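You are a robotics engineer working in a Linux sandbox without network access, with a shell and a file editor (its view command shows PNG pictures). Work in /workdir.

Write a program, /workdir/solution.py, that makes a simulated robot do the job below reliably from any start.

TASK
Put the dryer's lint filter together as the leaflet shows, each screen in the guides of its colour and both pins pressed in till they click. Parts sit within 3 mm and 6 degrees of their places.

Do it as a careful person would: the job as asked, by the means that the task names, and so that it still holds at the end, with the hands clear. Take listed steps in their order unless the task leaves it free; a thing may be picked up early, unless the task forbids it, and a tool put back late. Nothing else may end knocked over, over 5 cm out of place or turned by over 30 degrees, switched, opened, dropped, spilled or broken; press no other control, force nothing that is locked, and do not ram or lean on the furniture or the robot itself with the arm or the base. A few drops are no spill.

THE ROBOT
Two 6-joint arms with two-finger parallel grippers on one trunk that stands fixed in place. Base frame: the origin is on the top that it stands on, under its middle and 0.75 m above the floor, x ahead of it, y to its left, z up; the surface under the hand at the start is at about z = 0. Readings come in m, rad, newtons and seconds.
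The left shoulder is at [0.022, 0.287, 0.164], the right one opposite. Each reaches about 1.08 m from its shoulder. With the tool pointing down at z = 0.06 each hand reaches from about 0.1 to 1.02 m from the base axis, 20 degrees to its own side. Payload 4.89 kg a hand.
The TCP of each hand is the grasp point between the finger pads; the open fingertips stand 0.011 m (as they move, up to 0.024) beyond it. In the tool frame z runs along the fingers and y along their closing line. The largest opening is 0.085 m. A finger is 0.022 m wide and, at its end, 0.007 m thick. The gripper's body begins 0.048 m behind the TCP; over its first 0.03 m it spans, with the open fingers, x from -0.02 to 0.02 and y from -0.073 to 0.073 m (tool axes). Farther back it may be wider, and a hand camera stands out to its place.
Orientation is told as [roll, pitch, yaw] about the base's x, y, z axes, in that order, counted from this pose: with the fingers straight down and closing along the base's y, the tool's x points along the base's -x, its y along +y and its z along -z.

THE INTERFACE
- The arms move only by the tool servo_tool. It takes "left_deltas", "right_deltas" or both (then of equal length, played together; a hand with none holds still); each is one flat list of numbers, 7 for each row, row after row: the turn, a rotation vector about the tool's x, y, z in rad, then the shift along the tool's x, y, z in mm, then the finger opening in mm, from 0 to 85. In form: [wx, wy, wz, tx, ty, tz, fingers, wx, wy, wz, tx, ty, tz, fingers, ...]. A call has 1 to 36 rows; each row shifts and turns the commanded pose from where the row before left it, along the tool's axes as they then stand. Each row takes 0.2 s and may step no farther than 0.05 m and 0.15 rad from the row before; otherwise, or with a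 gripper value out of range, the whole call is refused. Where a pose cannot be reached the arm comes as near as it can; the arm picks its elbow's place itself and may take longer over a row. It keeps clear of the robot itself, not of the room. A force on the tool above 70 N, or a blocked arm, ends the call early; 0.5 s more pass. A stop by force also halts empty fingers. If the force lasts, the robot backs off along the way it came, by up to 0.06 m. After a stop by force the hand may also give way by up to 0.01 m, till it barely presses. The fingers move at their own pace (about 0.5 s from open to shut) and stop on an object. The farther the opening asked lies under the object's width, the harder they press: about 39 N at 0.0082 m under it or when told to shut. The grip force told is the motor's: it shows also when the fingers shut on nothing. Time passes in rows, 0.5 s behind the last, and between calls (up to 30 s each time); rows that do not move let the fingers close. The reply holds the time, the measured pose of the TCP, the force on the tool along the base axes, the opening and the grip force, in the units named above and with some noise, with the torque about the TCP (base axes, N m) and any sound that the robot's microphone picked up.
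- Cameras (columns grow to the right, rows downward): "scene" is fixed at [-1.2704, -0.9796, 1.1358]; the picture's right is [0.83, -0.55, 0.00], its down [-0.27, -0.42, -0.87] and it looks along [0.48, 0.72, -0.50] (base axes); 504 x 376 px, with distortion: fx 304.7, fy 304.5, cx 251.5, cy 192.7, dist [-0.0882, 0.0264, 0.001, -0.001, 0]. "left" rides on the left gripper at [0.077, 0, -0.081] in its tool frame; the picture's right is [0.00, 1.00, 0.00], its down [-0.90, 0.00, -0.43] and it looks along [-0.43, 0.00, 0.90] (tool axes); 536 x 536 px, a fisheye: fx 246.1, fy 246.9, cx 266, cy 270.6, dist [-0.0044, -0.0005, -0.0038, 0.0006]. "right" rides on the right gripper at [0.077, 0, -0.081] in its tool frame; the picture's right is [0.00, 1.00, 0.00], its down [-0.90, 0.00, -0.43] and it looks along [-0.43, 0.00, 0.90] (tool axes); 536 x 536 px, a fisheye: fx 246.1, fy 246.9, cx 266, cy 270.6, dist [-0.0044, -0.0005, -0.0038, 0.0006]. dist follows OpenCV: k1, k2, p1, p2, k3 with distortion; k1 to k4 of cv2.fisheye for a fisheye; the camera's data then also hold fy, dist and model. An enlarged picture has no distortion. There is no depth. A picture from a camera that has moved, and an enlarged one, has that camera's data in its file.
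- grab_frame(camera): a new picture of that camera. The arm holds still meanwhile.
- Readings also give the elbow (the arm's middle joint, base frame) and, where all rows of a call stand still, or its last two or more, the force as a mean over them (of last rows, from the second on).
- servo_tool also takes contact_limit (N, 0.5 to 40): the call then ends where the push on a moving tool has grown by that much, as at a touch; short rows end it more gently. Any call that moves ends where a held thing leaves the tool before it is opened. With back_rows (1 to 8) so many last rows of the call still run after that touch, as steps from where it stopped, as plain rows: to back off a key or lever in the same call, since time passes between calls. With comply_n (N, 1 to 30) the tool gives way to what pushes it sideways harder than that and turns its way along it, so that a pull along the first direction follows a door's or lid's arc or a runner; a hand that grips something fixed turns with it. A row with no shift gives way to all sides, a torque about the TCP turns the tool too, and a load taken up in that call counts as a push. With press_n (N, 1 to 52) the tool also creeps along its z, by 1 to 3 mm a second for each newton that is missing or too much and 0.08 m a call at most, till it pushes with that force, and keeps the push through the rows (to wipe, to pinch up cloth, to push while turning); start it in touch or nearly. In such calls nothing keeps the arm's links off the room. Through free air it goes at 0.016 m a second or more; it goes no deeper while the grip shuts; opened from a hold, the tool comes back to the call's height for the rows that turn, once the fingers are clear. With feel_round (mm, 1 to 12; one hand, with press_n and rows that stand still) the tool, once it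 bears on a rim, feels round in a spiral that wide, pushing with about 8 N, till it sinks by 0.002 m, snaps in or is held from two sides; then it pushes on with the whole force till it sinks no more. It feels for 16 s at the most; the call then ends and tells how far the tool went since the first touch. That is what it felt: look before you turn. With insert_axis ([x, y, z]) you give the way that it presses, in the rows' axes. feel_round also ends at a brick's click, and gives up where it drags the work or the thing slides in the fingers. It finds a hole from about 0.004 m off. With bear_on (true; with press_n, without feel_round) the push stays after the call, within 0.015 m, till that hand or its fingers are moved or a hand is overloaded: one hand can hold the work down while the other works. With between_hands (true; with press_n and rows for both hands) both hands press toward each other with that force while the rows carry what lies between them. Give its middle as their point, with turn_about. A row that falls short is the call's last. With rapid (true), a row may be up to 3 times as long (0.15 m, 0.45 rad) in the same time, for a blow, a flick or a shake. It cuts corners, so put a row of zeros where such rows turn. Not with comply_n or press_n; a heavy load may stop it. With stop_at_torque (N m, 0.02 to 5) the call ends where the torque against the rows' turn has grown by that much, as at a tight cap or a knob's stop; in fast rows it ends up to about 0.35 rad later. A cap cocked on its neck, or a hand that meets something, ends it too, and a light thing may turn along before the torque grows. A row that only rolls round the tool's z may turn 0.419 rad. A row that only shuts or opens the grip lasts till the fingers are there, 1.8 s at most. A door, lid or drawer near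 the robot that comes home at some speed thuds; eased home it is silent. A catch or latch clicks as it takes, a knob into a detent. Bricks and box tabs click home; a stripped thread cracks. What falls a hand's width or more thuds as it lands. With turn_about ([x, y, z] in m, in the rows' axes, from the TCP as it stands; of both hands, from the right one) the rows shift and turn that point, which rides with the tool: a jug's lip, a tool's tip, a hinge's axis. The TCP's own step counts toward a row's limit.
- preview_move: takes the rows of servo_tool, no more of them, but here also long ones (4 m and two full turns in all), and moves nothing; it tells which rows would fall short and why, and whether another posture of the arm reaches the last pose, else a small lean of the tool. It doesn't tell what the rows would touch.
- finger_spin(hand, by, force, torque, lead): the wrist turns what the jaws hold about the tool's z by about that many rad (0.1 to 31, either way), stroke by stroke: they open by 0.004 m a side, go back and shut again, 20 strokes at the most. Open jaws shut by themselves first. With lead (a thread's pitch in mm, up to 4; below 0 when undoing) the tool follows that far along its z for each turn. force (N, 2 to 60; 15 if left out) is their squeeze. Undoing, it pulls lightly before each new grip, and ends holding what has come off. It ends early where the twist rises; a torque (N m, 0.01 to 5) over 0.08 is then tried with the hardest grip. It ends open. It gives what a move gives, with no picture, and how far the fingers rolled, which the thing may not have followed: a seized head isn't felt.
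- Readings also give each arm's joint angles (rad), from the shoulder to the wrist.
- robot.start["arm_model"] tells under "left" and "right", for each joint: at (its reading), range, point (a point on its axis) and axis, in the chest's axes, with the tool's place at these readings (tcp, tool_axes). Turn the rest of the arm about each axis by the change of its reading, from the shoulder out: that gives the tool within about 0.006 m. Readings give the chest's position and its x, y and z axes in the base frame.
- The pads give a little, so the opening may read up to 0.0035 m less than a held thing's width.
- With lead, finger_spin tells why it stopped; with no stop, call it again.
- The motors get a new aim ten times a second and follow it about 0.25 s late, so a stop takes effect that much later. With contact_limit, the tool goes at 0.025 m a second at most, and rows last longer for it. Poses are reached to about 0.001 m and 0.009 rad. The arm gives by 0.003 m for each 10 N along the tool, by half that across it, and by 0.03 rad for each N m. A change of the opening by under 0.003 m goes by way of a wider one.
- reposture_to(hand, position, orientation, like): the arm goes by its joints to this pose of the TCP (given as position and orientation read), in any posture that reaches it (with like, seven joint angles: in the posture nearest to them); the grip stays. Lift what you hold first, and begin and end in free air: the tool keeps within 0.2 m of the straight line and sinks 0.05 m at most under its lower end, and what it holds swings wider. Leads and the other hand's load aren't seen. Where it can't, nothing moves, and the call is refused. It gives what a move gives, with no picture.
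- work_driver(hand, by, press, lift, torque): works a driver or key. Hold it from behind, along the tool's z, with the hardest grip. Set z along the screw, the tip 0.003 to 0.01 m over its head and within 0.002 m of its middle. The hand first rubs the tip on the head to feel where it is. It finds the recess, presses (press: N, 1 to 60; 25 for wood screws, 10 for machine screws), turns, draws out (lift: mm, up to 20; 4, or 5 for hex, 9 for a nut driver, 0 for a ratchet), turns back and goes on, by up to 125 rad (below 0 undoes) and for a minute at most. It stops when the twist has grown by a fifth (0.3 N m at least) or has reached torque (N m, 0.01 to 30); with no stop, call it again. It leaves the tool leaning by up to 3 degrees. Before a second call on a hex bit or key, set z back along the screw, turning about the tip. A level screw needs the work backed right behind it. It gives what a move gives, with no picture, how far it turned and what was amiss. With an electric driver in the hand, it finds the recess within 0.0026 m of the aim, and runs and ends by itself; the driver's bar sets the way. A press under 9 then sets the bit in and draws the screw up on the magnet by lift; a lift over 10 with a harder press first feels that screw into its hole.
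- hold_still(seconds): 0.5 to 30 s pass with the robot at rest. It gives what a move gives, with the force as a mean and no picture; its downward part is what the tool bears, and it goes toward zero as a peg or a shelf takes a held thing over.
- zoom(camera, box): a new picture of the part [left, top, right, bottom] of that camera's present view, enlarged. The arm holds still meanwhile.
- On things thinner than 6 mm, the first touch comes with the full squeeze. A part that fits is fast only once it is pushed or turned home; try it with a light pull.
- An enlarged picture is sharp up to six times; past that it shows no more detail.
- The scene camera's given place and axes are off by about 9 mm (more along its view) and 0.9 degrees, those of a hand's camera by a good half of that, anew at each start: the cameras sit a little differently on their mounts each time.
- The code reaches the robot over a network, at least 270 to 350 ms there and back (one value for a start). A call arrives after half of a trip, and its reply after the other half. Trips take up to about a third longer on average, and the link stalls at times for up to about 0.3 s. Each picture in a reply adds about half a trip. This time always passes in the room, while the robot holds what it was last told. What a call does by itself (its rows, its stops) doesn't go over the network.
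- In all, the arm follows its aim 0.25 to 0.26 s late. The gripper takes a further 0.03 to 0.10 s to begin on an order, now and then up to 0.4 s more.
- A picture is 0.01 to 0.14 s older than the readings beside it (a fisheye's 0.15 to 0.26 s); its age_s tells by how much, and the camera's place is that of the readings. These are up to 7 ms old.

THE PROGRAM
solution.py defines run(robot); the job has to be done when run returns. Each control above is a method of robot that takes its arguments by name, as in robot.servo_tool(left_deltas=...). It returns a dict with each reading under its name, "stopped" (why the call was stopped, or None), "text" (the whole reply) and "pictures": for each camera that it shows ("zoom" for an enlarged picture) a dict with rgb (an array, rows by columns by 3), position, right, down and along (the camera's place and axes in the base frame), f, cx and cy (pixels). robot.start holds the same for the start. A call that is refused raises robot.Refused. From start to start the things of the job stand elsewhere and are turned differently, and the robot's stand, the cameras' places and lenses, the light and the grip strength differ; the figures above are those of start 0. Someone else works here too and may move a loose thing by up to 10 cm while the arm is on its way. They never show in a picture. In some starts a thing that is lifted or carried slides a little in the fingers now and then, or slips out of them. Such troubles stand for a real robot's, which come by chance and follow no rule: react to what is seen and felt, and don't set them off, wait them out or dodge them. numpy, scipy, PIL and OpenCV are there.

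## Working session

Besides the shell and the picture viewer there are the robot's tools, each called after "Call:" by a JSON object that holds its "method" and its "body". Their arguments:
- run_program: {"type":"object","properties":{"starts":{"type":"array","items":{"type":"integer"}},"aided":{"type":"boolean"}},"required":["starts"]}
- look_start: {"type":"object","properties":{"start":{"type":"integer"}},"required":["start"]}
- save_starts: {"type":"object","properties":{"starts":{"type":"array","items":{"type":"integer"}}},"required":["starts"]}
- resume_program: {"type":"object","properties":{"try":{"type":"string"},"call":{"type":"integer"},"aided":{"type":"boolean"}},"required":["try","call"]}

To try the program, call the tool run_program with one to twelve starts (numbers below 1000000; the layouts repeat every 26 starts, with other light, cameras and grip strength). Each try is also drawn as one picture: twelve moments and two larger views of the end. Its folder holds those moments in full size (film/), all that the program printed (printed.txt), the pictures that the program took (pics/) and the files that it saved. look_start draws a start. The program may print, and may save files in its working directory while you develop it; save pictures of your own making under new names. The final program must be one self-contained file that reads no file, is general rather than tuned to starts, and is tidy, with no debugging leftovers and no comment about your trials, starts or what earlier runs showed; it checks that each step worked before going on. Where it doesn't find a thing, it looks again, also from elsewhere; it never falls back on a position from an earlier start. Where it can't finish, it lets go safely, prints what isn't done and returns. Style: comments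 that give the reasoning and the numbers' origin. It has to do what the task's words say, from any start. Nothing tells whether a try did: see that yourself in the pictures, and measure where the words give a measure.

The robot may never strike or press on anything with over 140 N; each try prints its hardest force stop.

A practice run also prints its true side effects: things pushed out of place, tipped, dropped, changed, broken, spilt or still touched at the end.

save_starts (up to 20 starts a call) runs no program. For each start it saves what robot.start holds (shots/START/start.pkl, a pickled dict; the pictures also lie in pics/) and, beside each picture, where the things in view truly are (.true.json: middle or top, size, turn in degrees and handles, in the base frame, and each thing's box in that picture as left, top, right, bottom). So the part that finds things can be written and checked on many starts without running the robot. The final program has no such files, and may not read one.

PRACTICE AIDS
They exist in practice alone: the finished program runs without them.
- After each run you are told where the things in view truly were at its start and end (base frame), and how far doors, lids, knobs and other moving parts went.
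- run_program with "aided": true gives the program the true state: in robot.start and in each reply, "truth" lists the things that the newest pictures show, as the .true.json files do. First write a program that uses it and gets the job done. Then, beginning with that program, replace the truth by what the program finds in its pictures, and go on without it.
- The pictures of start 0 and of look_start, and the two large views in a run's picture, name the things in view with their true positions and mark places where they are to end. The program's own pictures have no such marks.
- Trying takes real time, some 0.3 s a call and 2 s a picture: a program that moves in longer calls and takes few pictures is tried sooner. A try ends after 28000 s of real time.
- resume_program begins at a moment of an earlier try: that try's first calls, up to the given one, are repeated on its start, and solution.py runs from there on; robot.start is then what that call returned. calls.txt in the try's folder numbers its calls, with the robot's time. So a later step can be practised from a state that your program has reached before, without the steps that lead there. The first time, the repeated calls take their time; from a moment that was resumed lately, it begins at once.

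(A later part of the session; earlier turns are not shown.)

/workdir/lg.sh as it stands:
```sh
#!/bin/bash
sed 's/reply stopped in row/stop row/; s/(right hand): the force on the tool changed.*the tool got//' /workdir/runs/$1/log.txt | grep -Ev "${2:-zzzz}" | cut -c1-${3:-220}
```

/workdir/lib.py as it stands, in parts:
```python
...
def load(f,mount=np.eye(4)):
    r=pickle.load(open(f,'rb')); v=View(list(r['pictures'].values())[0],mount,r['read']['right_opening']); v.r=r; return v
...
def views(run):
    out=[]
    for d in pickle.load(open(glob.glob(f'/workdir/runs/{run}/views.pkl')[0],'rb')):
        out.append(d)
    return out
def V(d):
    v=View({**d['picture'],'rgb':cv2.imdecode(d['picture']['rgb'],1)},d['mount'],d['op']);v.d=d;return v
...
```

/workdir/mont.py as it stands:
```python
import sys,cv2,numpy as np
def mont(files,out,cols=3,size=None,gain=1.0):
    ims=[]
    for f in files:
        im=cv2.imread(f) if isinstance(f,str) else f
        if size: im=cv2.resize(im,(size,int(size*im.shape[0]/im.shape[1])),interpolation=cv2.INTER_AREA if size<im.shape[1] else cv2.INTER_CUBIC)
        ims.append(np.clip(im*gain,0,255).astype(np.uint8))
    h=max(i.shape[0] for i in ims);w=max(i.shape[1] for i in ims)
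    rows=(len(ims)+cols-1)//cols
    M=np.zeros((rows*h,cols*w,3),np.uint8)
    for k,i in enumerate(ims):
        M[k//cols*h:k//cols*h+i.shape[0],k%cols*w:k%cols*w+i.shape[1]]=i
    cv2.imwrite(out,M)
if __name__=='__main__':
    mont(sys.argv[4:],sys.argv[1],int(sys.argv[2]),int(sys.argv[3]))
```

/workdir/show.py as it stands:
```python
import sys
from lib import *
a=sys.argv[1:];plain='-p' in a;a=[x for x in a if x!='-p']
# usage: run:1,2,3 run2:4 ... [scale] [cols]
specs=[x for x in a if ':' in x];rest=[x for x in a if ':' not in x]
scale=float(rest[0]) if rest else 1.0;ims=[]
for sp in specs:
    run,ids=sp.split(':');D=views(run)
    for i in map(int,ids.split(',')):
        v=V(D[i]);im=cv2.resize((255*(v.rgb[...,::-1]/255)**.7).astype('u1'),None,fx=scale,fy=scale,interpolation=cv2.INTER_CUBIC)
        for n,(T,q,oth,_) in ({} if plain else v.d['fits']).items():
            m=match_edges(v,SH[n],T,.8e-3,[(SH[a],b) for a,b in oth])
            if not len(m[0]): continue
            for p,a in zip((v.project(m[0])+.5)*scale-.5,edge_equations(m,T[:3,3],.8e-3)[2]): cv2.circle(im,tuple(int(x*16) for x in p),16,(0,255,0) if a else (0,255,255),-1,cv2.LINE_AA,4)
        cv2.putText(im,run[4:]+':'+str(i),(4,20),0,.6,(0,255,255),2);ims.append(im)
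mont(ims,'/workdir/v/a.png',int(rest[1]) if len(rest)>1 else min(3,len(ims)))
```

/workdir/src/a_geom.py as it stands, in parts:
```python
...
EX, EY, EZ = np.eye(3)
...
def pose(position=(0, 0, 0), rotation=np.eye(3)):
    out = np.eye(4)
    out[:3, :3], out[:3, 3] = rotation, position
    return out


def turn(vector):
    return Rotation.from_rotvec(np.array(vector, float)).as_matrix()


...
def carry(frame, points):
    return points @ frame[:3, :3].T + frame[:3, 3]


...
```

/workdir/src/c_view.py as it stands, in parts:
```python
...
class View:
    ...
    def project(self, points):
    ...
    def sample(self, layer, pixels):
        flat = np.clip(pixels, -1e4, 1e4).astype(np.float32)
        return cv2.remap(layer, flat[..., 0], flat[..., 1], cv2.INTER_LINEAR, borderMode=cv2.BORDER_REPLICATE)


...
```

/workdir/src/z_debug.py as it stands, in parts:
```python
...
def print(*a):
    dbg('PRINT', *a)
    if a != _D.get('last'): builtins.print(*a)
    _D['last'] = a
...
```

Call:
{"method": "run_program", "body": {"starts": [15,24,38,5,8,9,10,11,13,14,17,21]}}

```text
start 15: the program ran to its end; ended at 842 s after 399 calls; force stops 0; side effects: none; picture: runs/014_start15/film.png
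truly, at the start (base frame, m): filter housing middle [0.271, 0.005, 0.026], turned -97.0 degrees; orange mesh screen middle [0.388, 0.186, 0.039], turned -91.0 degrees; green mesh screen middle [0.39, 0.296, 0.039], turned -91.0 degrees; purple mesh screen middle [0.389, 0.241, 0.039], turned -91.0 degrees; filter foam block middle [0.257, 0.373, 0.012], turned -110.0 degrees; filter foam block middle [0.232, 0.188, 0.038], turned 129.0 degrees; seal frame middle [0.25, -0.27, 0.023], turned -92.0 degrees; filter cover middle [0.449, -0.314, 0.031], turned 6.0 degrees; locking pin middle [0.149, 0.26, 0.02], turned 160.0 degrees; locking pin middle [0.41, 0.334, 0.02], turned 10.0 degrees; lint filter leaflet middle [0.56, 0.018, 0.133], turned -90.0 degrees; trolley castor middle [0.307, 0.433, 0.028], turned to 0.0 degrees (shut 0.0, open 360.0); lint filter parts board middle [0.334, 0.242, 0.017], turned -91.0 degrees; trolley wheel middle [0.302, 0.433, 0.015], turned to 0.0 degrees (shut 0.0, open 360.0); cream trolley middle [0.488, 0.525, 0.382], turned -90.0 degrees; trolley castor middle [0.307, 0.617, 0.028], turned to 0.0 degrees (shut 0.0, open 360.0)
truly, at the end (base frame, m): filter housing middle [0.272, 0.006, 0.026], turned -97.0 degrees; orange mesh screen middle [0.279, 0.066, 0.038], turned -96.0 degrees; green mesh screen middle [0.272, 0.006, 0.038], turned -97.0 degrees; purple mesh screen middle [0.265, -0.053, 0.038], turned -97.0 degrees; filter foam block middle [0.267, -0.024, 0.037], turned -97.0 degrees; filter foam block middle [0.274, 0.035, 0.037], turned 83.0 degrees; seal frame middle [0.272, 0.007, 0.043], turned 83.0 degrees; filter cover middle [0.271, 0.007, 0.07], turned 83.0 degrees; locking pin middle [0.284, 0.112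, 0.048], turned -119.0 degrees; locking pin middle [0.259, -0.099, 0.048], turned 122.0 degrees; lint filter fittings board middle [0.314, -0.272, 0.01], turned -92.0 degrees; lint filter leaflet middle [0.56, 0.018, 0.133], turned -90.0 degrees; top white drawer unit drawer middle [0.169, -0.17, -0.111], slid to 0.0 (shut 0.0, open 0.475); lint filter parts board middle [0.334, 0.243, 0.017], turned -91.0 degrees
truly, parts that move: trolley castor turns from 0 (shut) to 360 (open) degrees: 0 at the start, 0 to 0 on the way, 0 at the end; trolley wheel turns from 0 (shut) to 360 (open) degrees: 0 at the start, 0 to 0 on the way, 0 at the end; trolley castor turns from 0 (shut) to 360 (open) degrees: 0 at the start, 0 to 0 on the way, 0 at the end; top white drawer unit drawer slides from 0 (shut) to 475 (open) mm: 0 at the start, 0 to 0 on the way, 0 at the end; second white drawer unit drawer slides from 0 (shut) to 475 (open) mm: 0 at the start, 0 to 0 on the way, 0 at the end; trolley castor turns from 0 (shut) to 360 (open) degrees: 0 at the start, 0 to 0 on the way, 0 at the end; trolley wheel turns from 0 (shut) to 360 (open) degrees: 0 at the start, 0 to 0 on the way, 0 at the end; trolley wheel turns from 0 (shut) to 360 (open) degrees: 0 at the start, 0 to 0 on the way, 0 at the end
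the filter is together

start 24: the simulator could not run this start; take another

start 38: the simulator could not run this start; take another

start 5: the simulator could not run this start; take another

start 8: the simulator could not run this start; take another

start 9: the program ran to its end; ended at 773 s after 378 calls; force stops 0; side effects: none; picture: runs/014_start9/film.png
truly, at the start (base frame, m): filter housing middle [0.226, -0.045, 0.026], turned -50.0 degrees; orange mesh screen middle [0.365, 0.148, 0.039], turned -90.0 degrees; green mesh screen middle [0.365, 0.258, 0.039], turned -90.0 degrees; purple mesh screen middle [0.365, 0.203, 0.039], turned -90.0 degrees; filter foam block middle [0.271, 0.245, 0.038], turned -119.0 degrees; filter foam block middle [0.05, 0.183, 0.03], turned -43.0 degrees; seal frame middle [0.248, -0.315, 0.023], turned -94.0 degrees; filter cover middle [0.378, -0.324, 0.032], turned -94.0 degrees; locking pin middle [0.444, 0.208, 0.02], turned -27.0 degrees; locking pin middle [0.167, 0.289, 0.02], turned -30.0 degrees; small spray bottle trigger middle [0.57, 0.769, 0.18], turned to -0.0 degrees (shut 0.0, open 20.0); small spray bottle middle [0.58, 0.74, 0.112], turned -70.0 degrees; lint filter leaflet middle [0.56, -0.032, 0.133], turned -90.0 degrees; cream trolley middle [0.488, 0.475, 0.382], turned -90.0 degrees; lint roller middle [0.34, 0.67, 0.026], turned -6.0 degrees; iron plug middle [0.738, 0.84, 0.18], turned -90.0 degrees
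truly, at the end (base frame, m): filter housing middle [0.226, -0.047, 0.026], turned -50.0 degrees; orange mesh screen middle [0.188, 0.0, 0.038], turned -51.0 degrees; purple mesh screen middle [0.265, -0.093, 0.038], turned -51.0 degrees; filter foam block middle [0.245, -0.069, 0.037], turned -51.0 degrees; seal frame middle [0.225, -0.047, 0.043], turned -50.0 degrees; filter cover middle [0.226, -0.048, 0.07], turned 130.0 degrees; locking pin middle [0.294, -0.129, 0.048], turned 124.0 degrees; locking pin middle [0.159, 0.035, 0.048], turned -118.0 degrees; lint filter fittings board middle [0.312, -0.319, 0.01], turned -94.0 degrees; lint filter leaflet middle [0.56, -0.032, 0.133], turned -90.0 degrees; top white drawer unit drawer middle [0.169, -0.22, -0.111], slid to 0.0 (shut 0.0, open 0.475); lint filter parts board middle [0.31, 0.203, 0.017], turned -90.0 degrees
truly, parts that move: small spray bottle trigger turns from 0 (shut) to 20 (open) degrees: -0 at the start, -0 to -0 on the way, -0 at the end; top white drawer unit drawer slides from 0 (shut) to 475 (open) mm: 0 at the start, 0 to 0 on the way, 0 at the end; second white drawer unit drawer slides from 0 (shut) to 475 (open) mm: 0 at the start, 0 to 0 on the way, 0 at the end; trolley castor turns from 0 (shut) to 360 (open) degrees: 0 at the start, 0 to 0 on the way, 0 at the end; trolley wheel turns from 0 (shut) to 360 (open) degrees: 0 at the start, 0 to 0 on the way, 0 at the end; right white cupboard door turns from 0 (shut) to 108 (open) degrees: 0 at the start, 0 to 0 on the way, 0 at the end; trolley wheel turns from 0 (shut) to 360 (open) degrees: 0 at the start, 0 to 0 on the way, 0 at the end; trolley wheel turns from 0 (shut) to 360 (open) degrees: 0 at the start, 0 to 0 on the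 way, 0 at the end
the filter is together

start 10: the program ran to its end; ended at 901 s after 412 calls; force stops 0; side effects: none; picture: runs/014_start10/film.png
truly, at the start (base frame, m): filter housing middle [0.264, 0.001, 0.026], turned 38.0 degrees; orange mesh screen middle [0.38, 0.179, 0.039], turned -88.0 degrees; green mesh screen middle [0.376, 0.289, 0.039], turned -88.0 degrees; purple mesh screen middle [0.378, 0.234, 0.039], turned -88.0 degrees; filter foam block middle [0.12, 0.155, 0.03], turned 82.0 degrees; filter foam block middle [0.149, 0.228, 0.03], turned 125.0 degrees; seal frame middle [0.261, -0.254, 0.023], turned -90.0 degrees; filter cover middle [0.391, -0.254, 0.032], turned -90.0 degrees; locking pin middle [0.436, 0.031, 0.02], turned 102.0 degrees; locking pin middle [0.467, 0.258, 0.02], turned 51.0 degrees; lint filter parts board middle [0.323, 0.232, 0.017], turned -88.0 degrees; lint filter leaflet middle [0.56, 0.018, 0.133], turned -90.0 degrees; cream trolley middle [0.488, 0.525, 0.382], turned -90.0 degrees; trolley castor middle [0.307, 0.433, 0.028], turned to 0.0 degrees (shut 0.0, open 360.0); trolley wheel middle [0.302, 0.433, 0.015], turned to 0.0 degrees (shut 0.0, open 360.0); lint filter fittings board middle [0.325, -0.254, 0.01], turned -90.0 degrees
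truly, at the end (base frame, m): filter housing middle [0.263, -0.001, 0.026], turned 39.0 degrees; orange mesh screen middle [0.216, -0.039, 0.038], turned -141.0 degrees; green mesh screen middle [0.263, -0.001, 0.038], turned 39.0 degrees; purple mesh screen middle [0.31, 0.038, 0.038], turned 39.0 degrees; filter foam block middle [0.239, -0.02, 0.037], turned 39.0 degrees; filter foam block middle [0.287, 0.019, 0.037], turned -141.0 degrees; seal frame middle [0.262, -0.001, 0.043], turned 39.0 degrees; filter cover middle [0.262, -0.001, 0.07], turned -141.0 degrees; locking pin middle [0.18, -0.067, 0.048], turned 12.0 degrees; locking pin middle [0.345, 0.066, 0.048], turned 61.0 degrees; lint filter leaflet middle [0.56, 0.018, 0.133], turned -90.0 degrees; lint filter parts board middle [0.323, 0.232, 0.017], turned -88.0 degrees; lint filter fittings board middle [0.325, -0.254, 0.01], turned -90.0 degrees; top white drawer unit drawer middle [0.169, -0.17, -0.111], slid to 0.0 (shut 0.0, open 0.475); trolley castor middle [0.307, 0.433, 0.028], turned to 0.0 degrees (shut 0.0, open 360.0); trolley wheel middle [0.302, 0.433, 0.015], turned to 0.0 degrees (shut 0.0, open 360.0)
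truly, parts that move: trolley castor turns from 0 (shut) to 360 (open) degrees: 0 at the start, 0 to 0 on the way, 0 at the end; trolley wheel turns from 0 (shut) to 360 (open) degrees: 0 at the start, 0 to 0 on the way, 0 at the end; top white drawer unit drawer slides from 0 (shut) to 475 (open) mm: 0 at the start, 0 to 0 on the way, 0 at the end; second white drawer unit drawer slides from 0 (shut) to 475 (open) mm: 0 at the start, 0 to 0 on the way, 0 at the end; trolley castor turns from 0 (shut) to 360 (open) degrees: 0 at the start, 0 to 0 on the way, 0 at the end; trolley wheel turns from 0 (shut) to 360 (open) degrees: 0 at the start, 0 to 0 on the way, 0 at the end; trolley castor turns from 0 (shut) to 360 (open) degrees: 0 at the start, 0 to 0 on the way, 0 at the end; trolley wheel turns from 0 (shut) to 360 (open) degrees: 0 at the start, 0 to 0 on the way, 0 at the end
the foam block isn't where it was; looking again
the filter is together

start 11: the simulator could not run this start; take another

start 13: the program ran to its end; ended at 775 s after 361 calls; force stops 0; side effects: none; picture: runs/014_start13/film.png
truly, at the start (base frame, m): filter housing middle [0.289, 0.008, 0.026], turned -95.0 degrees; orange mesh screen middle [0.383, 0.194, 0.039], turned -87.0 degrees; green mesh screen middle [0.378, 0.304, 0.039], turned -87.0 degrees; purple mesh screen middle [0.381, 0.249, 0.039], turned -87.0 degrees; filter foam block middle [0.452, 0.347, 0.03], turned -7.0 degrees; filter foam block middle [0.145, 0.212, 0.03], turned -162.0 degrees; seal frame middle [0.261, -0.254, 0.023], turned -90.0 degrees; filter cover middle [0.391, -0.254, 0.032], turned -90.0 degrees; locking pin middle [0.27, 0.291, 0.028],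 turned -29.0 degrees; locking pin middle [0.169, -0.035, 0.02], turned 5.0 degrees; lint filter leaflet middle [0.56, 0.018, 0.133], turned -90.0 degrees; lint filter parts board middle [0.326, 0.247, 0.017], turned -87.0 degrees; cream trolley middle [0.488, 0.525, 0.382], turned -90.0 degrees; trolley castor middle [0.307, 0.433, 0.028], turned to 0.0 degrees (shut 0.0, open 360.0); trolley wheel middle [0.302, 0.433, 0.015], turned to 0.0 degrees (shut 0.0, open 360.0); lint filter fittings board middle [0.325, -0.254, 0.01], turned -90.0 degrees
truly, at the end (base frame, m): filter housing middle [0.289, 0.008, 0.026], turned -94.0 degrees; orange mesh screen middle [0.293, 0.067, 0.038], turned -94.0 degrees; green mesh screen middle [0.29, 0.007, 0.038], turned -95.0 degrees; purple mesh screen middle [0.285, -0.052, 0.038], turned -94.0 degrees; filter foam block middle [0.286, -0.023, 0.037], turned -94.0 degrees; filter foam block middle [0.291, 0.038, 0.037], turned -94.0 degrees; seal frame middle [0.289, 0.007, 0.043], turned 85.0 degrees; filter cover middle [0.289, 0.008, 0.07], turned -94.0 degrees; locking pin middle [0.297, 0.113, 0.048], turned 80.0 degrees; locking pin middle [0.281, -0.098, 0.048], turned 63.0 degrees; lint filter fittings board middle [0.325, -0.254, 0.01], turned -90.0 degrees; lint filter leaflet middle [0.56, 0.018, 0.133], turned -90.0 degrees; top white drawer unit drawer middle [0.169, -0.17, -0.111], slid to 0.0 (shut 0.0, open 0.475); lint filter parts board middle [0.326, 0.247, 0.017], turned -87.0 degrees
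truly, parts that move: trolley castor turns from 0 (shut) to 360 (open) degrees: 0 at the start, 0 to 0 on the way, 0 at the end; trolley wheel turns from 0 (shut) to 360 (open) degrees: 0 at the start, 0 to 0 on the way, 0 at the end; top white drawer unit drawer slides from 0 (shut) to 475 (open) mm: 0 at the start, 0 to 0 on the way, 0 at the end; trolley castor turns from 0 (shut) to 360 (open) degrees: 0 at the start, 0 to 0 on the way, 0 at the end; trolley wheel turns from 0 (shut) to 360 (open) degrees: 0 at the start, 0 to 0 on the way, 0 at the end; trolley castor turns from 0 (shut) to 360 (open) degrees: 0 at the start, 0 to 0 on the way, 0 at the end; trolley wheel turns from 0 (shut) to 360 (open) degrees: 0 at the start, 0 to 0 on the way, 0 at the end; second white drawer unit drawer slides from 0 (shut) to 475 (open) mm: 0 at the start, 0 to 0 on the way, 0 at the end
the filter is together

start 14: the program ran to its end; ended at 858 s after 415 calls; force stops 0; side effects: none; picture: runs/014_start14/film.png
truly, at the start (base frame, m): filter housing middle [0.279, 0.024, 0.026], turned 136.0 degrees; orange mesh screen middle [0.365, 0.198, 0.039], turned -90.0 degrees; green mesh screen middle [0.365, 0.308, 0.039], turned -90.0 degrees; purple mesh screen middle [0.365, 0.253, 0.039], turned -90.0 degrees; filter foam block middle [0.08, 0.184, 0.03], turned -175.0 degrees; filter foam block middle [0.25, 0.197, 0.038], turned -90.0 degrees; seal frame middle [0.251, -0.27, 0.023], turned -92.0 degrees; filter cover middle [0.38, -0.275, 0.032], turned -92.0 degrees; locking pin middle [0.248, 0.286, 0.028], turned -10.0 degrees; locking pin middle [0.407, 0.343, 0.02], turned 30.0 degrees; lint filter leaflet middle [0.56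, 0.018, 0.133], turned -90.0 degrees; lint filter parts board middle [0.31, 0.253, 0.017], turned -90.0 degrees; trolley castor middle [0.307, 0.433, 0.028], turned to 0.0 degrees (shut 0.0, open 360.0); trolley wheel middle [0.302, 0.433, 0.015], turned to 0.0 degrees (shut 0.0, open 360.0); cream trolley middle [0.488, 0.525, 0.382], turned -90.0 degrees; toy panda middle [0.69, 0.285, 0.05], turned -90.0 degrees
truly, at the end (base frame, m): filter housing middle [0.279, 0.027, 0.026], turned 135.0 degrees; orange mesh screen middle [0.323, -0.015, 0.038], turned -45.0 degrees; green mesh screen middle [0.28, 0.027, 0.038], turned -45.0 degrees; purple mesh screen middle [0.237, 0.07, 0.038], turned -45.0 degrees; filter foam block middle [0.257, 0.048, 0.037], turned 135.0 degrees; filter foam block middle [0.3, 0.006, 0.037], turned -45.0 degrees; seal frame middle [0.279, 0.027, 0.043], turned -45.0 degrees; filter cover middle [0.279, 0.027, 0.07], turned -45.0 degrees; locking pin middle [0.355, -0.048, 0.048], turned -105.0 degrees; locking pin middle [0.204, 0.101, 0.048], turned -35.0 degrees; lint filter parts board middle [0.31, 0.253, 0.017], turned -90.0 degrees; lint filter leaflet middle [0.56, 0.018, 0.133], turned -90.0 degrees; trolley castor middle [0.307, 0.434, 0.028], turned to 11.3 degrees (shut 0.0, open 360.0); trolley wheel middle [0.302, 0.433, 0.015], turned to -0.7 degrees (shut 0.0, open 360.0); top white drawer unit drawer middle [0.169, -0.17, -0.111], slid to 0.0 (shut 0.0, open 0.475); lint filter fittings board middle [0.314, -0.272, 0.01], turned -92.0 degrees
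truly, parts that move: trolley castor turns from 0 (shut) to 360 (open) degrees: 0 at the start, 0 to 11.3 on the way, 11.3 at the end; trolley wheel turns from 0 (shut) to 360 (open) degrees: 0 at the start, -0.7 to 0 on the way, -0.7 at the end; top white drawer unit drawer slides from 0 (shut) to 475 (open) mm: 0 at the start, 0 to 0 on the way, 0 at the end; trolley castor turns from 0 (shut) to 360 (open) degrees: 0 at the start, 0 to 0 on the way, 0 at the end; trolley wheel turns from 0 (shut) to 360 (open) degrees: 0 at the start, -0.7 to 0 on the way, -0.7 at the end; trolley castor turns from 0 (shut) to 360 (open) degrees: 0 at the start, 0 to 0 on the way, 0 at the end; trolley wheel turns from 0 (shut) to 360 (open) degrees: 0 at the start, 0 to 0 on the way, 0 at the end; second white drawer unit drawer slides from 0 (shut) to 475 (open) mm: 0 at the start, 0 to 0 on the way, 0 at the end
something is in the way at the pin; looking again
the filter is together

start 17: the simulator could not run this start; take another

start 21: the program ran to its end; ended at 1106 s after 545 calls; force stops 0; side effects: none; picture: runs/014_start21/film.png
truly, at the start (base frame, m): filter housing middle [0.32, 0.026, 0.026], turned -149.0 degrees; orange mesh screen middle [0.37, 0.19, 0.039], turned -93.0 degrees; green mesh screen middle [0.376, 0.3, 0.039], turned -93.0 degrees; purple mesh screen middle [0.373, 0.245, 0.039], turned -93.0 degrees; filter foam block middle [0.119, 0.16, 0.03], turned -58.0 degrees; filter foam block middle [0.169, 0.329, 0.012], turned 1.0 degrees; seal frame middle [0.253, -0.269, 0.023], turned -89.0 degrees; filter cover middle [0.383, -0.267, 0.032], turned -89.0 degrees; locking pin middle [0.149,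 0.014, 0.02], turned -9.0 degrees; locking pin middle [0.135, 0.233, 0.02], turned -158.0 degrees; lint filter parts board middle [0.318, 0.248, 0.017], turned -93.0 degrees; lint filter leaflet middle [0.56, 0.018, 0.133], turned -90.0 degrees; trolley castor middle [0.307, 0.433, 0.028], turned to 0.0 degrees (shut 0.0, open 360.0); trolley wheel middle [0.302, 0.433, 0.015], turned to 0.0 degrees (shut 0.0, open 360.0); cream trolley middle [0.488, 0.525, 0.382], turned -90.0 degrees; lint filter fittings board middle [0.317, -0.268, 0.01], turned -89.0 degrees
truly, at the end (base frame, m): filter housing middle [0.32, 0.025, 0.026], turned -150.0 degrees; orange mesh screen middle [0.372, 0.055, 0.038], turned -150.0 degrees; green mesh screen middle [0.319, 0.026, 0.038], turned 30.0 degrees; purple mesh screen middle [0.268, -0.004, 0.038], turned -150.0 degrees; filter foam block middle [0.346, 0.039, 0.037], turned -150.0 degrees; filter foam block middle [0.294, 0.009, 0.037], turned 30.0 degrees; seal frame middle [0.32, 0.024, 0.043], turned 30.0 degrees; filter cover middle [0.32, 0.025, 0.07], turned -150.0 degrees; locking pin middle [0.412, 0.078, 0.048], turned -101.0 degrees; locking pin middle [0.11, 0.234, 0.01], turned -93.0 degrees; lint filter parts board middle [0.318, 0.248, 0.017], turned -93.0 degrees; trolley castor middle [0.307, 0.433, 0.028], turned to 0.0 degrees (shut 0.0, open 360.0); trolley wheel middle [0.302, 0.433, 0.015], turned to 0.0 degrees (shut 0.0, open 360.0)
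truly, parts that move: trolley castor turns from 0 (shut) to 360 (open) degrees: 0 at the start, 0 to 0 on the way, 0 at the end; trolley wheel turns from 0 (shut) to 360 (open) degrees: 0 at the start, 0 to 0 on the way, 0 at the end; top white drawer unit drawer slides from 0 (shut) to 475 (open) mm: 0 at the start, 0 to 0 on the way, 0 at the end; trolley castor turns from 0 (shut) to 360 (open) degrees: 0 at the start, 0 to 0 on the way, 0 at the end; trolley wheel turns from 0 (shut) to 360 (open) degrees: 0 at the start, 0 to 0 on the way, 0 at the end; trolley castor turns from 0 (shut) to 360 (open) degrees: 0 at the start, 0 to 0 on the way, 0 at the end; trolley wheel turns from 0 (shut) to 360 (open) degrees: 0 at the start, 0 to 0 on the way, 0 at the end; second white drawer unit drawer slides from 0 (shut) to 475 (open) mm: 0 at the start, 0 to 0 on the way, 0 at the end
the fingers missed the pin; looking again
the pin isn't where it was; looking again
the pin can't be brought to its place; looking again
not fitted: pin
```

```bash
cd /workdir; python3 audit.py $(ls -d runs/014_*/path.pkl | xargs -n1 dirname); ./lg.sh 014_start21 'follow|lowered' 190 | sed -n '/survey pin/p;/seated cover/,$p' | uniq | head -70; ./lg.sh 014_start14 'follow|lowered|hold' 190 | sed -n '/seated cover/,$p'
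```

```text
014_start10 leaflet -2 hand t848 [0.47 0.26 0.06] | trolley 40 hand t336 [0.37 0.29 0.11] | trunk 1 wrist t172 [0.25 0.04 0.26]
014_start13 leaflet 32 load t477 [ 0.39 -0.25  0.08] | trolley -0 wrist t145 [0.45 0.35 0.07] | trunk 20 wrist t483 [0.17 0.02 0.15]
014_start14 leaflet 31 hand t682 [0.41 0.33 0.15] | trolley -14 hand t777 [0.4  0.34 0.14] | trunk 25 wrist t139 [0.15 0.12 0.14]
014_start15 leaflet 10 wrist t751 [0.42 0.33 0.14] | trolley -11 hand t755 [0.4  0.34 0.14] | trunk 24 wrist t260 [0.24 0.08 0.16]
014_start21 leaflet 39 load t445 [ 0.38 -0.27  0.08] | trolley -1 wrist t134 [0.19 0.33 0.04] | trunk -43 wrist t725 [0.16 0.11 0.18]
014_start9 leaflet 26 load t722 [0.43 0.21 0.06] | trolley 24 hand t239 [0.36 0.26 0.12] | trunk 1 wrist t685 [0.21 0.08 0.15]
 47.6 v9 c27 survey pin ((<148.9 12.8 19.9|1.5 -0.4 138.1> 0.996) (<134.7 232.5 18.9|-0.1 -2.5 112.6> 0.994))
482.9 v63 c286 seated cover [-0.26 -0.69 -0.05 12 6.38 -2.20] 0.887 (0.844 0.777 0.809 0.84 0.887 0.852)
482.9 v63 c287 plan 2.7 0.021 <152.3 7.5 48.5|180.0 15.0 -56.9> 192
499.4 v65 c293 inspect pin <148.9 13.8 20.5|-0.7 0.4 -133.9> 0.753 0.755
499.4 v65 c294 plan 2.66 0.021 <152.1 8.4 49.1|-180.0 15.0 -58.9> 189
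523.7 v65 c300 gripped 0.0208 [0.58 0.72 0.26 -4.75 0.52 1.10]
532.5 v66 c305 hold [0.38 -0.55 0.16 0.10 -0.29 -0.14] (0.738 0.738) 0.0208 
537.8 v68 c308 hold [0.21 -0.51 0.52 -0.94 -2.73 0.19] (0.786 0.762) 0.0208 
553.6 v69 c315   reply heard: snap <407.2 75.7 77.0|-180.0 15.5 -149.5> [-3.80 -4.60 23] [-0.05 0.05 -0.03]
553.6 v69 c315 pushed <412.5 79.1 47.7|-0.1 -0.8 30.4> [-3.80 -4.60 23]
568.9 v71 c323 seated pin [-0.60 0.68 0.77 -4.41 1.81 -3.08] 0.885 (0.885 0.711 0.368 0.289 0.179)
568.9 v71 c324 plan 0.856 0.021 <134.7 232.5 48.4|180.0 -0.0 127.6> 337
598.6 v73 c330 inspect pin <135.9 232.1 20.0|0.5 2.3 132.5> 0.902 0.826
598.6 v73 c331 plan 0.85 0.021 <135.9 232.1 49.5|-180.0 0.0 132.5> 327
675.7 v73 c337 gripped 0.0121 [-0.17 0.88 -0.38 -6.39 -0.43 0.81]
677.3 v73 c338 PRINT the fingers missed the pin; looking again
681.2 v73 c341 plan 0.916 0.021 <135.9 232.1 49.5|-180.0 0.0 162.5> 327
694.8 v75 c347 inspect pin <113.6 231.1 25.4|15.2 28.4 -133.2> 0.218 0.333
694.8 v75 c347 PRINT the pin isn't where it was; looking again
711.5 v78 c357 survey pin ((<104.6 234.2 9.3|-177.6 87.4 -1.3> 0.922))
711.5 v78 c358 plan 8.67 0.021 <89.5 235.2 26.4|-180.0 27.6 176.2> 6
728.3 v80 c364 inspect pin <105.8 234.8 10.7|-90.2 -2.6 86.2> 0.945 0.951
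728.3 v80 c365 plan 7.22 0.021 <79.7 236.5 22.8|180.0 -60.2 -3.8> 9
759.3 v82 c371 inspect pin <105.1 235.1 11.3|-107.9 89.5 68.2> 0.972 0.984
759.3 v82 c372 plan 6.69 0.021 <79.0 236.9 23.5|180.0 -60.0 -3.9> 9
781.2 v82 c378 gripped 0.0204 [-0.27 -0.08 0.28 0.23 3.19 -5.80]
783.0 v82 c380   preview right hand would fall short: row 3, 4, 5 (row 3: the arm would meet the robot's body; short by 0.102 m and 0.82 rad; another posture of the arm reaches the last pose
783.0 v82 c381   preview right hand would fall short: row 3, 4, 5 (row 3: the arm would meet the robot's body; short by 0.102 m and 0.82 rad; another posture of the arm reaches the last pose
783.0 v82 c382   preview right hand would fall short: row 3, 4, 5, 6 (row 3: the arm would meet the robot's body; short by 0.05 m and 0.454 rad; another posture of the arm reaches the last p
783.0 v82 c383   preview right hand would fall short: row 3, 4, 5, 6 (row 3: the arm would meet the robot's body; short by 0.05 m and 0.454 rad; another posture of the arm reaches the last p
783.0 v82 c384   preview right hand would fall short: row 3, 4, 5, 6, 7 (row 3: the arm would meet the robot's body; short by 0.018 m and 0.175 rad; another posture of the arm reaches the la
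783.0 v82 c385   preview right hand would fall short: row 3, 4, 5, 6, 7 (row 3: the arm would meet the robot's body; short by 0.018 m and 0.175 rad; another posture of the arm reaches the la
783.0 v82 c385 PRINT the pin can't be brought to its place; looking again
810.4 v82 c395 plan 6.85 0.021 <79.2 237.7 23.4|180.0 -60.2 -3.9> 9
820.2 v84 c401 inspect pin <105.6 235.4 10.7|90.4 -4.2 -94.0> 0.976 0.984
820.2 v84 c402 plan 6.91 0.021 <79.5 237.2 22.8|180.0 -60.3 -3.9> 9
841.9 v84 c408 gripped 0.0205 [0.24 -1.22 -0.01 -1.16 -2.62 4.59]
843.7 v84 c410   preview right hand would fall short: row 3, 4, 5 (row 3: the arm would meet the robot's body; short by 0.101 m and 0.838 rad; another posture of the arm reaches the last pos
843.7 v84 c411   preview right hand would fall short: row 3, 4, 5 (row 3: the arm would meet the robot's body; short by 0.101 m and 0.838 rad; another posture of the arm reaches the last pos
843.7 v84 c412   preview right hand would fall short: row 3, 4, 5, 6 (row 3: the arm would meet the robot's body; short by 0.05 m and 0.454 rad; another posture of the arm reaches the last p
843.7 v84 c413   preview right hand would fall short: row 3, 4, 5, 6 (row 3: the arm would meet the robot's body; short by 0.05 m and 0.454 rad; another posture of the arm reaches the last p
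843.7 v84 c414   preview right hand would fall short: row 3, 4, 5, 6, 7 (row 3: the arm would meet the robot's body; short by 0.019 m and 0.175 rad; another posture of the arm reaches the la
843.7 v84 c415   preview right hand would fall short: row 3, 4, 5, 6, 7 (row 3: the arm would meet the robot's body; short by 0.019 m and 0.175 rad; another posture of the arm reaches the la
843.7 v84 c415 PRINT the pin can't be brought to its place; looking again
869.6 v84 c425 plan 6.92 0.021 <81.8 237.2 22.8|-179.7 -60.5 -4.6> 9
880.5 v86 c431 inspect pin <107.9 234.1 10.4|129.1 89.2 -55.2> 0.984 0.969
880.5 v86 c432 plan 6.88 0.021 <81.8 236.1 22.6|180.0 -60.0 -4.3> 9
902.5 v86 c438 gripped 0.0203 [-0.15 -0.89 0.22 5.33 -2.24 -2.85]
904.3 v86 c440   preview right hand would fall short: row 3, 4, 5 (row 3: the arm would meet the robot's body; short by 0.099 m and 0.82 rad; another posture of the arm reaches the last pose
904.3 v86 c441   preview right hand would fall short: row 3, 4, 5 (row 3: the arm would meet the robot's body; short by 0.099 m and 0.82 rad; another posture of the arm reaches the last pose
904.3 v86 c442   preview right hand would fall short: row 3, 4, 5, 6 (row 3: the arm would meet the robot's body; short by 0.049 m and 0.454 rad; another posture of the arm reaches the last 
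904.3 v86 c443   preview right hand would fall short: row 3, 4, 5, 6 (row 3: the arm would meet the robot's body; short by 0.049 m and 0.454 rad; another posture of the arm reaches the last 
904.3 v86 c444   preview right hand would fall short: row 3, 4, 5, 6, 7 (row 3: the arm would meet the robot's body; short by 0.017 m and 0.175 rad; another posture of the arm reaches the la
904.3 v86 c445   preview right hand would fall short: row 3, 4, 5, 6, 7 (row 3: the arm would meet the robot's body; short by 0.017 m and 0.175 rad; another posture of the arm reaches the la
904.3 v86 c445 PRINT the pin can't be brought to its place; looking again
930.0 v86 c455 plan 6.9 0.021 <82.2 236.6 22.4|179.9 -60.1 -4.3> 9
939.3 v88 c461 inspect pin <108.0 233.8 12.1|109.1 89.4 -75.4> 0.998 0.984
939.3 v88 c462 plan 6.78 0.021 <81.9 235.9 24.3|180.0 -60.0 -4.4> 9
958.6 v88 c468 gripped 0.0205 [0.62 -0.07 -0.08 -1.76 3.34 2.36]
960.5 v88 c470   preview right hand would fall short: row 3, 4, 5 (row 3: the arm would meet the robot's body; short by 0.101 m and 0.838 rad; another posture of the arm reaches the last pos
960.5 v88 c471   preview right hand would fall short: row 3, 4, 5 (row 3: the arm would meet the robot's body; short by 0.101 m and 0.838 rad; another posture of the arm reaches the last pos
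960.5 v88 c472   preview right hand would fall short: row 3, 4, 5, 6 (row 3: the arm would meet the robot's body; short by 0.051 m and 0.471 rad; another posture of the arm reaches the last 
960.5 v88 c473   preview right hand would fall short: row 3, 4, 5, 6 (row 3: the arm would meet the robot's body; short by 0.051 m and 0.471 rad; another posture of the arm reaches the last 
960.5 v88 c474   preview right hand would fall short: row 3, 4, 5, 6, 7 (row 3: the arm would meet the robot's body; short by 0.018 m and 0.175 rad; another posture of the arm reaches the la
960.5 v88 c475   preview right hand would fall short: row 3, 4, 5, 6, 7 (row 3: the arm would meet the robot's body; short by 0.018 m and 0.175 rad; another posture of the arm reaches the la
960.5 v88 c475 PRINT the pin can't be brought to its place; looking again
986.0 v88 c485 plan 6.58 0.021 <83.4 236.2 25.3|180.0 -60.0 -4.4> 15
996.7 v90 c491 inspect pin <109.2 234.3 11.3|-103.4 -89.1 98.7> 0.984 0.984
996.7 v90 c492 plan 6.69 0.021 <83.1 236.5 23.5|180.0 -60.0 -4.7> 9
1017.0 v90 c498 gripped 0.0208 [0.90 0.02 0.52 1.01 0.12 3.24]
529.4 v70 c314 seated cover [0.86 -0.48 0.30 13 -16 1.61] 0.925 (0.925 0.585 0.753 0.912 0.85 0.669)
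529.4 v70 c315 plan 0.844 0.021 <246.3 286.0 58.1|-180.0 0.0 -132.2> 372
547.3 v72 c321 inspect pin <247.4 286.5 27.9|-0.2 -0.7 170.1> 0.948 1
547.3 v72 c322 plan 0.844 0.021 <247.4 286.5 57.4|180.0 -0.0 -129.9> 373
623.4 v72 c328 gripped 0.0207 [0.32 -0.07 0.42 4.49 5.37 -1.92]
649.6 v76 c342   stop row 8  <353.7 -47.6 83.4|179.8 0.1 135.4> [0.20 0.30 -2.10] [0.04 0.02 0.00]
652.2 v76 c343   reply heard: snap <354.6 -47.8 77.6|179.8 0.1 135.5> [-4.90 -5.40 21] [-0.01 0.16 0.04]
652.2 v76 c343 pushed <354.3 -47.7 47.8|0.3 0.2 135.6> [-4.90 -5.40 21]
666.6 v78 c351 seated pin [-1.08 -0.44 0.43 3.43 -0.99 0.74] 0.926 (0.926 0.821 0.282 0.179 0.119)
666.6 v78 c352   preview right hand would fall short: row 4, 5, 6 (row 4: the arm would meet the other arm; short by 0.032 m and 0.14 rad; no clear posture reaches the last pose from here; i
666.6 v78 c353   preview right hand would fall short: row 4, 6 (row 4: the arm would meet the other arm; short by 0.005 m and 0.017 rad; no clear posture reaches the last pose from here; it 
666.6 v78 c354 plan 18.5 0.021 <410.5 329.3 49.7|-146.7 26.6 -7.0> 6
681.6 v80 c360 inspect pin <407.3 342.7 20.7|-0.0 0.3 18.8> 0.874 0.926
681.6 v80 c361 plan 2.5 0.021 <400.9 342.3 49.3|180.0 -15.0 3.8> 287
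721.8 v82 c367 inspect pin <406.8 342.6 20.3|0.5 1.2 117.9> 0.927 0.902
721.8 v82 c368 plan 2.29 0.021 <400.5 342.8 48.9|180.0 -15.0 -2.1> 294
748.8 v82 c372   stop row 2  <400.7 342.7 78.2|180.0 -14.9 -2.1> [1.00 0.30 0.10] [0.01 0.02 0.00]
750.2 v82 c373 PRINT something is in the way at the pin; looking again
753.8 v82 c376 plan 2.74 0.021 <400.5 342.8 48.9|-180.0 15.0 177.9> 294
777.3 v84 c383 inspect pin <406.7 343.5 20.1|-0.2 -0.4 80.6> 0.914 0.922
777.3 v84 c384 plan 2.47 0.021 <400.4 342.9 48.7|180.0 15.0 -174.4> 286
803.0 v84 c390 gripped 0.0205 [0.10 -0.63 0.00 -0.37 3.78 2.29]
831.5 v88 c404   reply heard: snap <200.6 106.7 76.9|179.6 14.9 120.3> [-0.10 -0.70 2.50] [-0.06 -0.02 0.02]
834.1 v88 c405 pushed <203.9 101.7 48.0|0.1 -0.5 -59.8> [-0.60 -3.50 21]
854.0 v90 c414 seated pin [0.23 0.37 1.39 -2.27 -0.72 0.86] 0.852 (0.852 0.795 0.316 0.263 0.0732)
857.8 v90 c415 PRINT the filter is together
857.8 v90 c415 real 2e+03 cpu 197
```

```bash
cd /workdir && sed -n 322,340p runs/014_start21/calls.txt | tr '\n' ';'; echo; grep -h real runs/014_*/log.txt; ./lg.sh 014_start10 'follow|lowered|hold' 190 | sed -n 3,24p;  python3 show.py 014_start21:72,73,74,75 014_start10:7,8,9 014_start9:7,8 0.75 3 -p
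```

```text
322 569.4 s zoom;323 571.4 s zoom;324 591.4 s preview_move;325 592.0 s preview_move;326 595.2 s servo_tool;327 595.8 s zoom;328 596.5 s preview_move;329 598.6 s servo_tool;330 599.1 s zoom;331 609.2 s preview_move;332 609.8 s preview_move;333 634.0 s servo_tool;334 667.5 s servo_tool;335 669.9 s servo_tool;336 672.3 s servo_tool;337 675.7 s servo_tool;338 677.3 s servo_tool;339 679.4 s servo_tool;340 681.2 s servo_tool;
901.0 v93 c412 real 2.06e+03 cpu 216
775.0 v79 c361 real 1.93e+03 cpu 175
857.8 v90 c415 real 2e+03 cpu 197
841.6 v90 c399 real 2e+03 cpu 183
1105.4 v92 c545 real 2.22e+03 cpu 227
773.2 v82 c378 real 1.98e+03 cpu 170
 47.7 v9 c26 survey foam block ((<125.3 154.3 37.9|93.2 -3.0 -100.1> 0.635))
 47.7 v9 c26 survey orange screen ((<377.6 177.9 39.2|-2.0 1.8 90.8> 0.797))
 47.7 v9 c26 survey green screen ((<374.2 288.8 39.0|-1.2 -1.0 92.7> 0.649))
 47.7 v9 c26 survey purple screen ((<376.4 235.3 39.2|-1.3 -2.4 91.7> 0.611) (<376.4 235.3 39.2|-1.4 -2.4 91.7> 0.611))
 47.7 v9 c26 survey seal frame ((<259.4 -254.7 22.9|0.1 -0.2 90.0> 0.852) (<259.5 -215.3 21.5|-0.1 -0.5 90.1> 0.598))
 47.7 v9 c26 survey cover ((<388.9 -254.7 8.3|-0.5 0.1 90.2> 0.886))
 47.7 v9 c26 survey pin ((<464.4 257.4 19.7|-1.5 -0.1 128.3> 0.996) (<433.9 30.3 20.5|-0.3 -0.3 61.1> 0.983))
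 72.2 v12 c35 survey foam block ((<604.1 61.4 152.0|-65.6 56.4 -169.8> 0.702) (<607.3 60.4 149.6|-63.1 56.9 -167.0> 0.697) (<126.8 150.3 36.4|88.3 5.1 -96.8> 0.68))
 72.2 v12 c36 plan 3.18 0.024 <152.9 146.2 47.7|169.2 -61.3 -177.4> 6
 83.1 v14 c42 inspect foam block <119.1 154.5 31.1|-0.1 0.3 -98.4> 0.999 1
 83.1 v14 c43 plan 0.909 0.024 <125.3 153.6 59.6|180.0 -15.0 171.6> 21
 91.1 v16 c49 inspect foam block <118.8 155.1 30.2|179.8 -0.2 81.8> 0.999 1
 91.1 v16 c50 plan 0.786 0.024 <125.0 154.2 58.6|180.0 -15.0 171.8> 21
109.4 v16 c56 gripped 0.024 [0.50 -0.28 1.17 6.45 -2.72 5.79]
147.8 v22 c78 seated foam block [0.31 0.74 1.19 7.22 -7.56 -4.38] 1 (1 0.952 0.738 0.672 0.516 0.493 0.477 0.406)
147.8 v22 c79 plan 3.96 0.024 <586.1 44.8 165.7|-121.9 11.2 -62.4> 24
163.2 v24 c86 inspect foam block <620.7 181.2 47.3|175.4 19.8 -94.5> 0.0719 0
163.2 v24 c86 PRINT the foam block isn't where it was; looking again
180.6 v27 c96 survey foam block ((<146.2 228.2 26.9|-179.5 1.5 126.2> 0.996))
180.6 v27 c96 survey orange screen ((<378.4 179.0 38.6|-0.5 0.9 91.7> 0.721))
180.6 v27 c96 survey green screen ((<374.6 292.0 36.1|-1.1 -2.4 92.1> 0.709))
180.6 v27 c96 survey purple screen ((<376.3 235.2 38.8|-0.0 1.1 -87.8> 0.619))
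```

View /workdir/v/a.png

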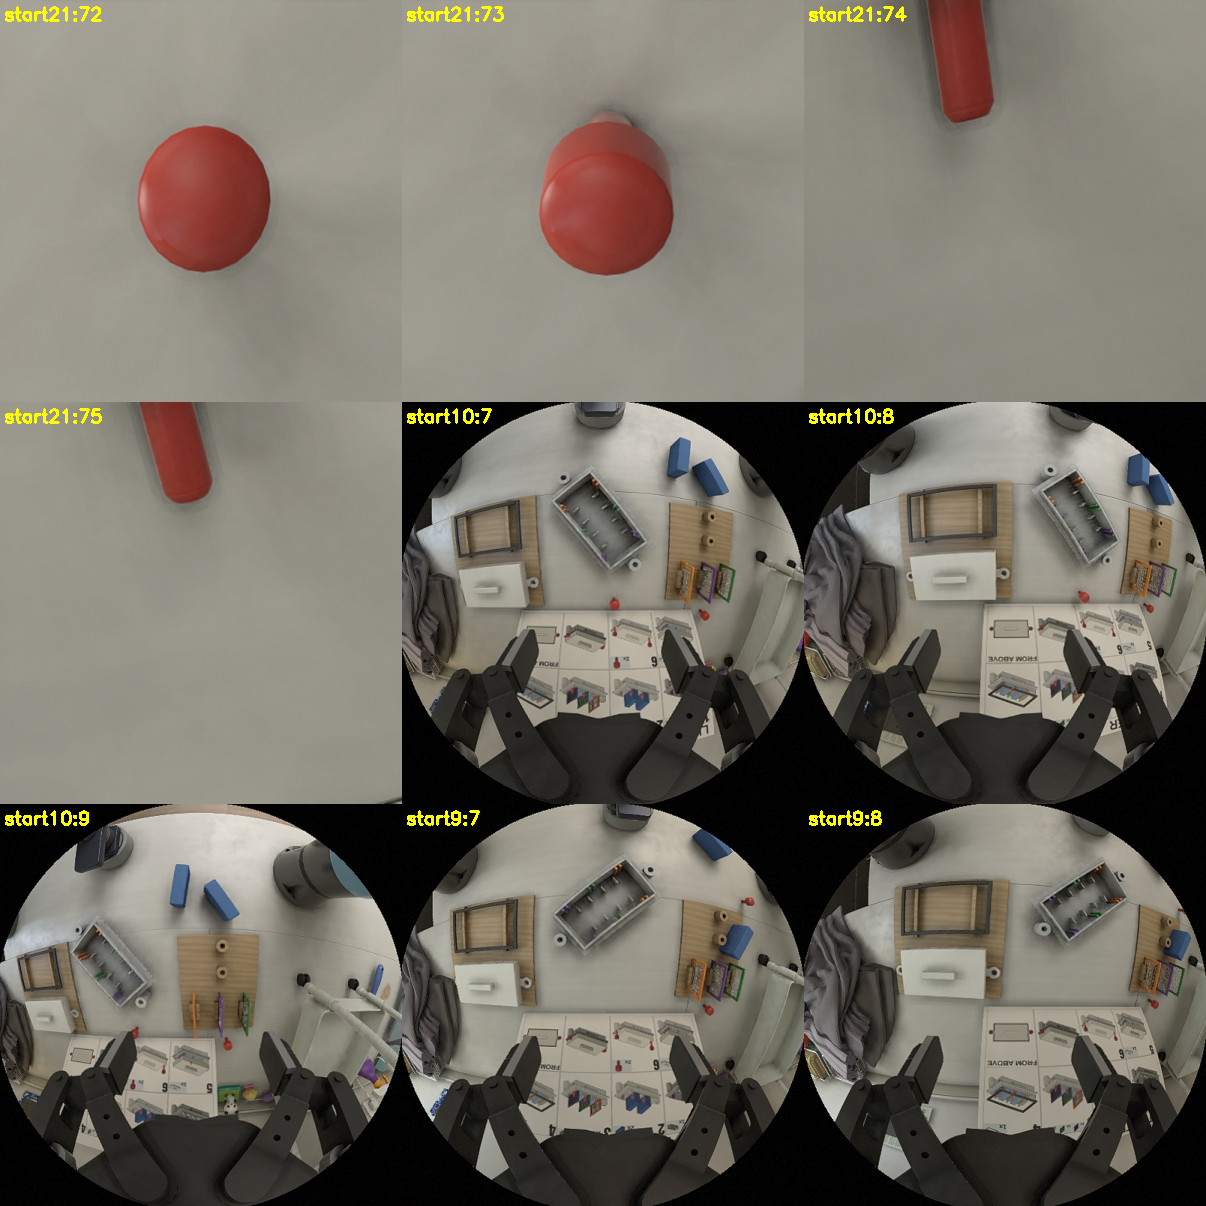

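```bash
cd /workdir && python3 - <<'E'
import pickle,numpy as np
from lib import *
path,st=pickle.load(open('runs/014_start21/path.pkl','rb'))
for t,side,poses,op,held in path:
    if 595<t<680: print(t,op,[np.r_[p[:3,3]*1e3,Rotation.from_matrix(p[:3,:3]).as_euler('xyz',True)].round(1).tolist() for p in poses])
import glob
for f in sorted(glob.glob('runs/01[34]_*/calls.txt')):
    L=[l.split() for l in open(f)]; T=[float(l[1]) for l in L]
    print(f,[(L[i][0],L[i][3][:4],round(T[i]-T[i-1])) for i in range(1,len(T)) if T[i]-T[i-1]>9])
E
```

```text
595.2 0.085 [[395.5, 70.7, 151.3, 179.9, 0.3, 120.7], [395.5, 70.7, 151.3, 179.9, 0.3, 120.7], [250.0, 70.7, 151.3, 179.9, 0.3, 120.7], [173.5, 162.6, 155.5, 180.0, -0.0, 127.6], [173.5, 162.6, 155.5, 180.0, -0.0, 127.6], [173.5, 162.6, 155.5, 180.0, -0.0, 127.6]]
598.6 0.085 [[175.7, 162.6, 155.1, 179.9, -0.4, 127.3], [175.7, 162.6, 155.1, 179.9, -0.4, 127.3], [175.7, 162.6, 155.1, 179.9, -0.4, 127.3], [134.7, 232.5, 135.5, 180.0, -0.0, 127.6], [134.7, 232.5, 135.5, 180.0, -0.0, 127.6], [134.7, 232.5, 135.5, 180.0, -0.0, 127.6]]
634.0 0.037000000000000005 [[133.9, 233.2, 136.5, -179.9, 0.2, 127.7], [133.9, 233.2, 136.5, -179.9, 0.2, 127.7], [133.9, 233.2, 136.5, -179.9, 0.2, 127.7], [135.9, 232.1, 135.5, -180.0, 0.0, 132.5], [135.9, 232.1, 135.5, -180.0, 0.0, 132.5], [135.9, 232.1, 135.5, -180.0, 0.0, 132.5]]
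667.5 0.037000000000000005 [[135.7, 233.4, 135.1, -179.9, 0.2, 132.1], [135.9, 232.1, 79.5, -180.0, 0.0, 132.5]]
669.9 0.037000000000000005 [[135.6, 230.9, 79.7, 179.7, 0.0, 132.6], [135.9, 232.1, 59.5, -180.0, 0.0, 132.5]]
672.3 0.037000000000000005 [[136.3, 230.9, 59.6, 179.9, -0.4, 132.6], [135.9, 232.1, 49.5, -180.0, 0.0, 132.5]]
679.4 0.037000000000000005 [[135.7, 233.0, 49.1, -179.8, 0.3, 132.6], [135.7, 233.0, 135.6, -179.8, 0.3, 132.6]]
runs/013_start15/calls.txt [('31', 'prev', 11)]
runs/013_start19/calls.txt [('32', 'prev', 11)]
runs/013_start22/calls.txt [('31', 'prev', 11)]
runs/013_start24/calls.txt [('32', 'prev', 10), ('79', 'serv', 19), ('92', 'serv', 18), ('105', 'serv', 20), ('118', 'serv', 22), ('131', 'serv', 21), ('144', 'serv', 22), ('157', 'serv', 20), ('170', 'serv', 18)]
runs/013_start3/calls.txt [('31', 'prev', 12)]
runs/013_start38/calls.txt [('31', 'prev', 12)]
runs/013_start6/calls.txt [('31', 'prev', 11)]
runs/013_start7/calls.txt [('31', 'prev', 13), ('79', 'prev', 17)]
runs/014_start10/calls.txt [('27', 'prev', 12), ('97', 'prev', 23), ('189', 'serv', 12), ('313', 'zoom', 23), ('314', 'zoom', 30), ('331', 'prev', 11), ('338', 'prev', 30), ('368', 'prev', 10), ('375', 'prev', 10), ('382', 'prev', 12)]
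runs/014_start13/calls.txt [('27', 'prev', 17), ('177', 'zoom', 25), ('293', 'prev', 12), ('313', 'serv', 24), ('314', 'serv', 32), ('324', 'prev', 12), ('331', 'prev', 30)]
runs/014_start14/calls.txt [('28', 'prev', 19), ('315', 'prev', 10), ('322', 'prev', 10), ('325', 'serv', 25), ('326', 'serv', 32), ('361', 'prev', 30), ('368', 'prev', 18), ('376', 'prev', 9), ('384', 'prev', 11)]
runs/014_start15/calls.txt [('27', 'prev', 17), ('318', 'prev', 18), ('332', 'zoom', 30), ('333', 'zoom', 30), ('362', 'prev', 28), ('369', 'prev', 20)]
runs/014_start21/calls.txt [('28', 'prev', 14), ('287', 'prev', 10), ('294', 'prev', 10), ('324', 'prev', 20), ('331', 'prev', 10), ('333', 'serv', 24), ('334', 'serv', 34), ('365', 'prev', 20)]
runs/014_start9/calls.txt [('27', 'prev', 15), ('302', 'prev', 14), ('309', 'prev', 16), ('328', 'serv', 22), ('329', 'serv', 32), ('340', 'prev', 30), ('347', 'prev', 17)]
```

```bash
cd /workdir && python3 - <<'E'
from lib import *
ims=[]
F=pose([.4635,.018,0],turn(EY*np.radians(30)))
for run,ids in (('014_start10',(7,8,9)),('014_start13',(7,8,9))):
    D=views(run)
    for i in ids:
        v=V(D[i]); ys=np.arange(240,-240,-1.)*1e-3; zs=np.arange(330,-30,-1.)*1e-3
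        Y,Z=np.meshgrid(ys,zs); P=carry(F,np.stack([0*Y,Y,Z],-1))
        im=(255*(v.sample(v.rgb,v.project(P))[...,::-1]/255)**.8).astype('u1').copy()
        for k in range(0,480,30): cv2.line(im,(k,0),(k,6),(0,0,255))
        for k in range(0,360,30): cv2.line(im,(0,k),(6,k),(0,0,255))
        ims.append(im)
mont(ims,'v/a.png',3)
E
```

```text
(no output)
```

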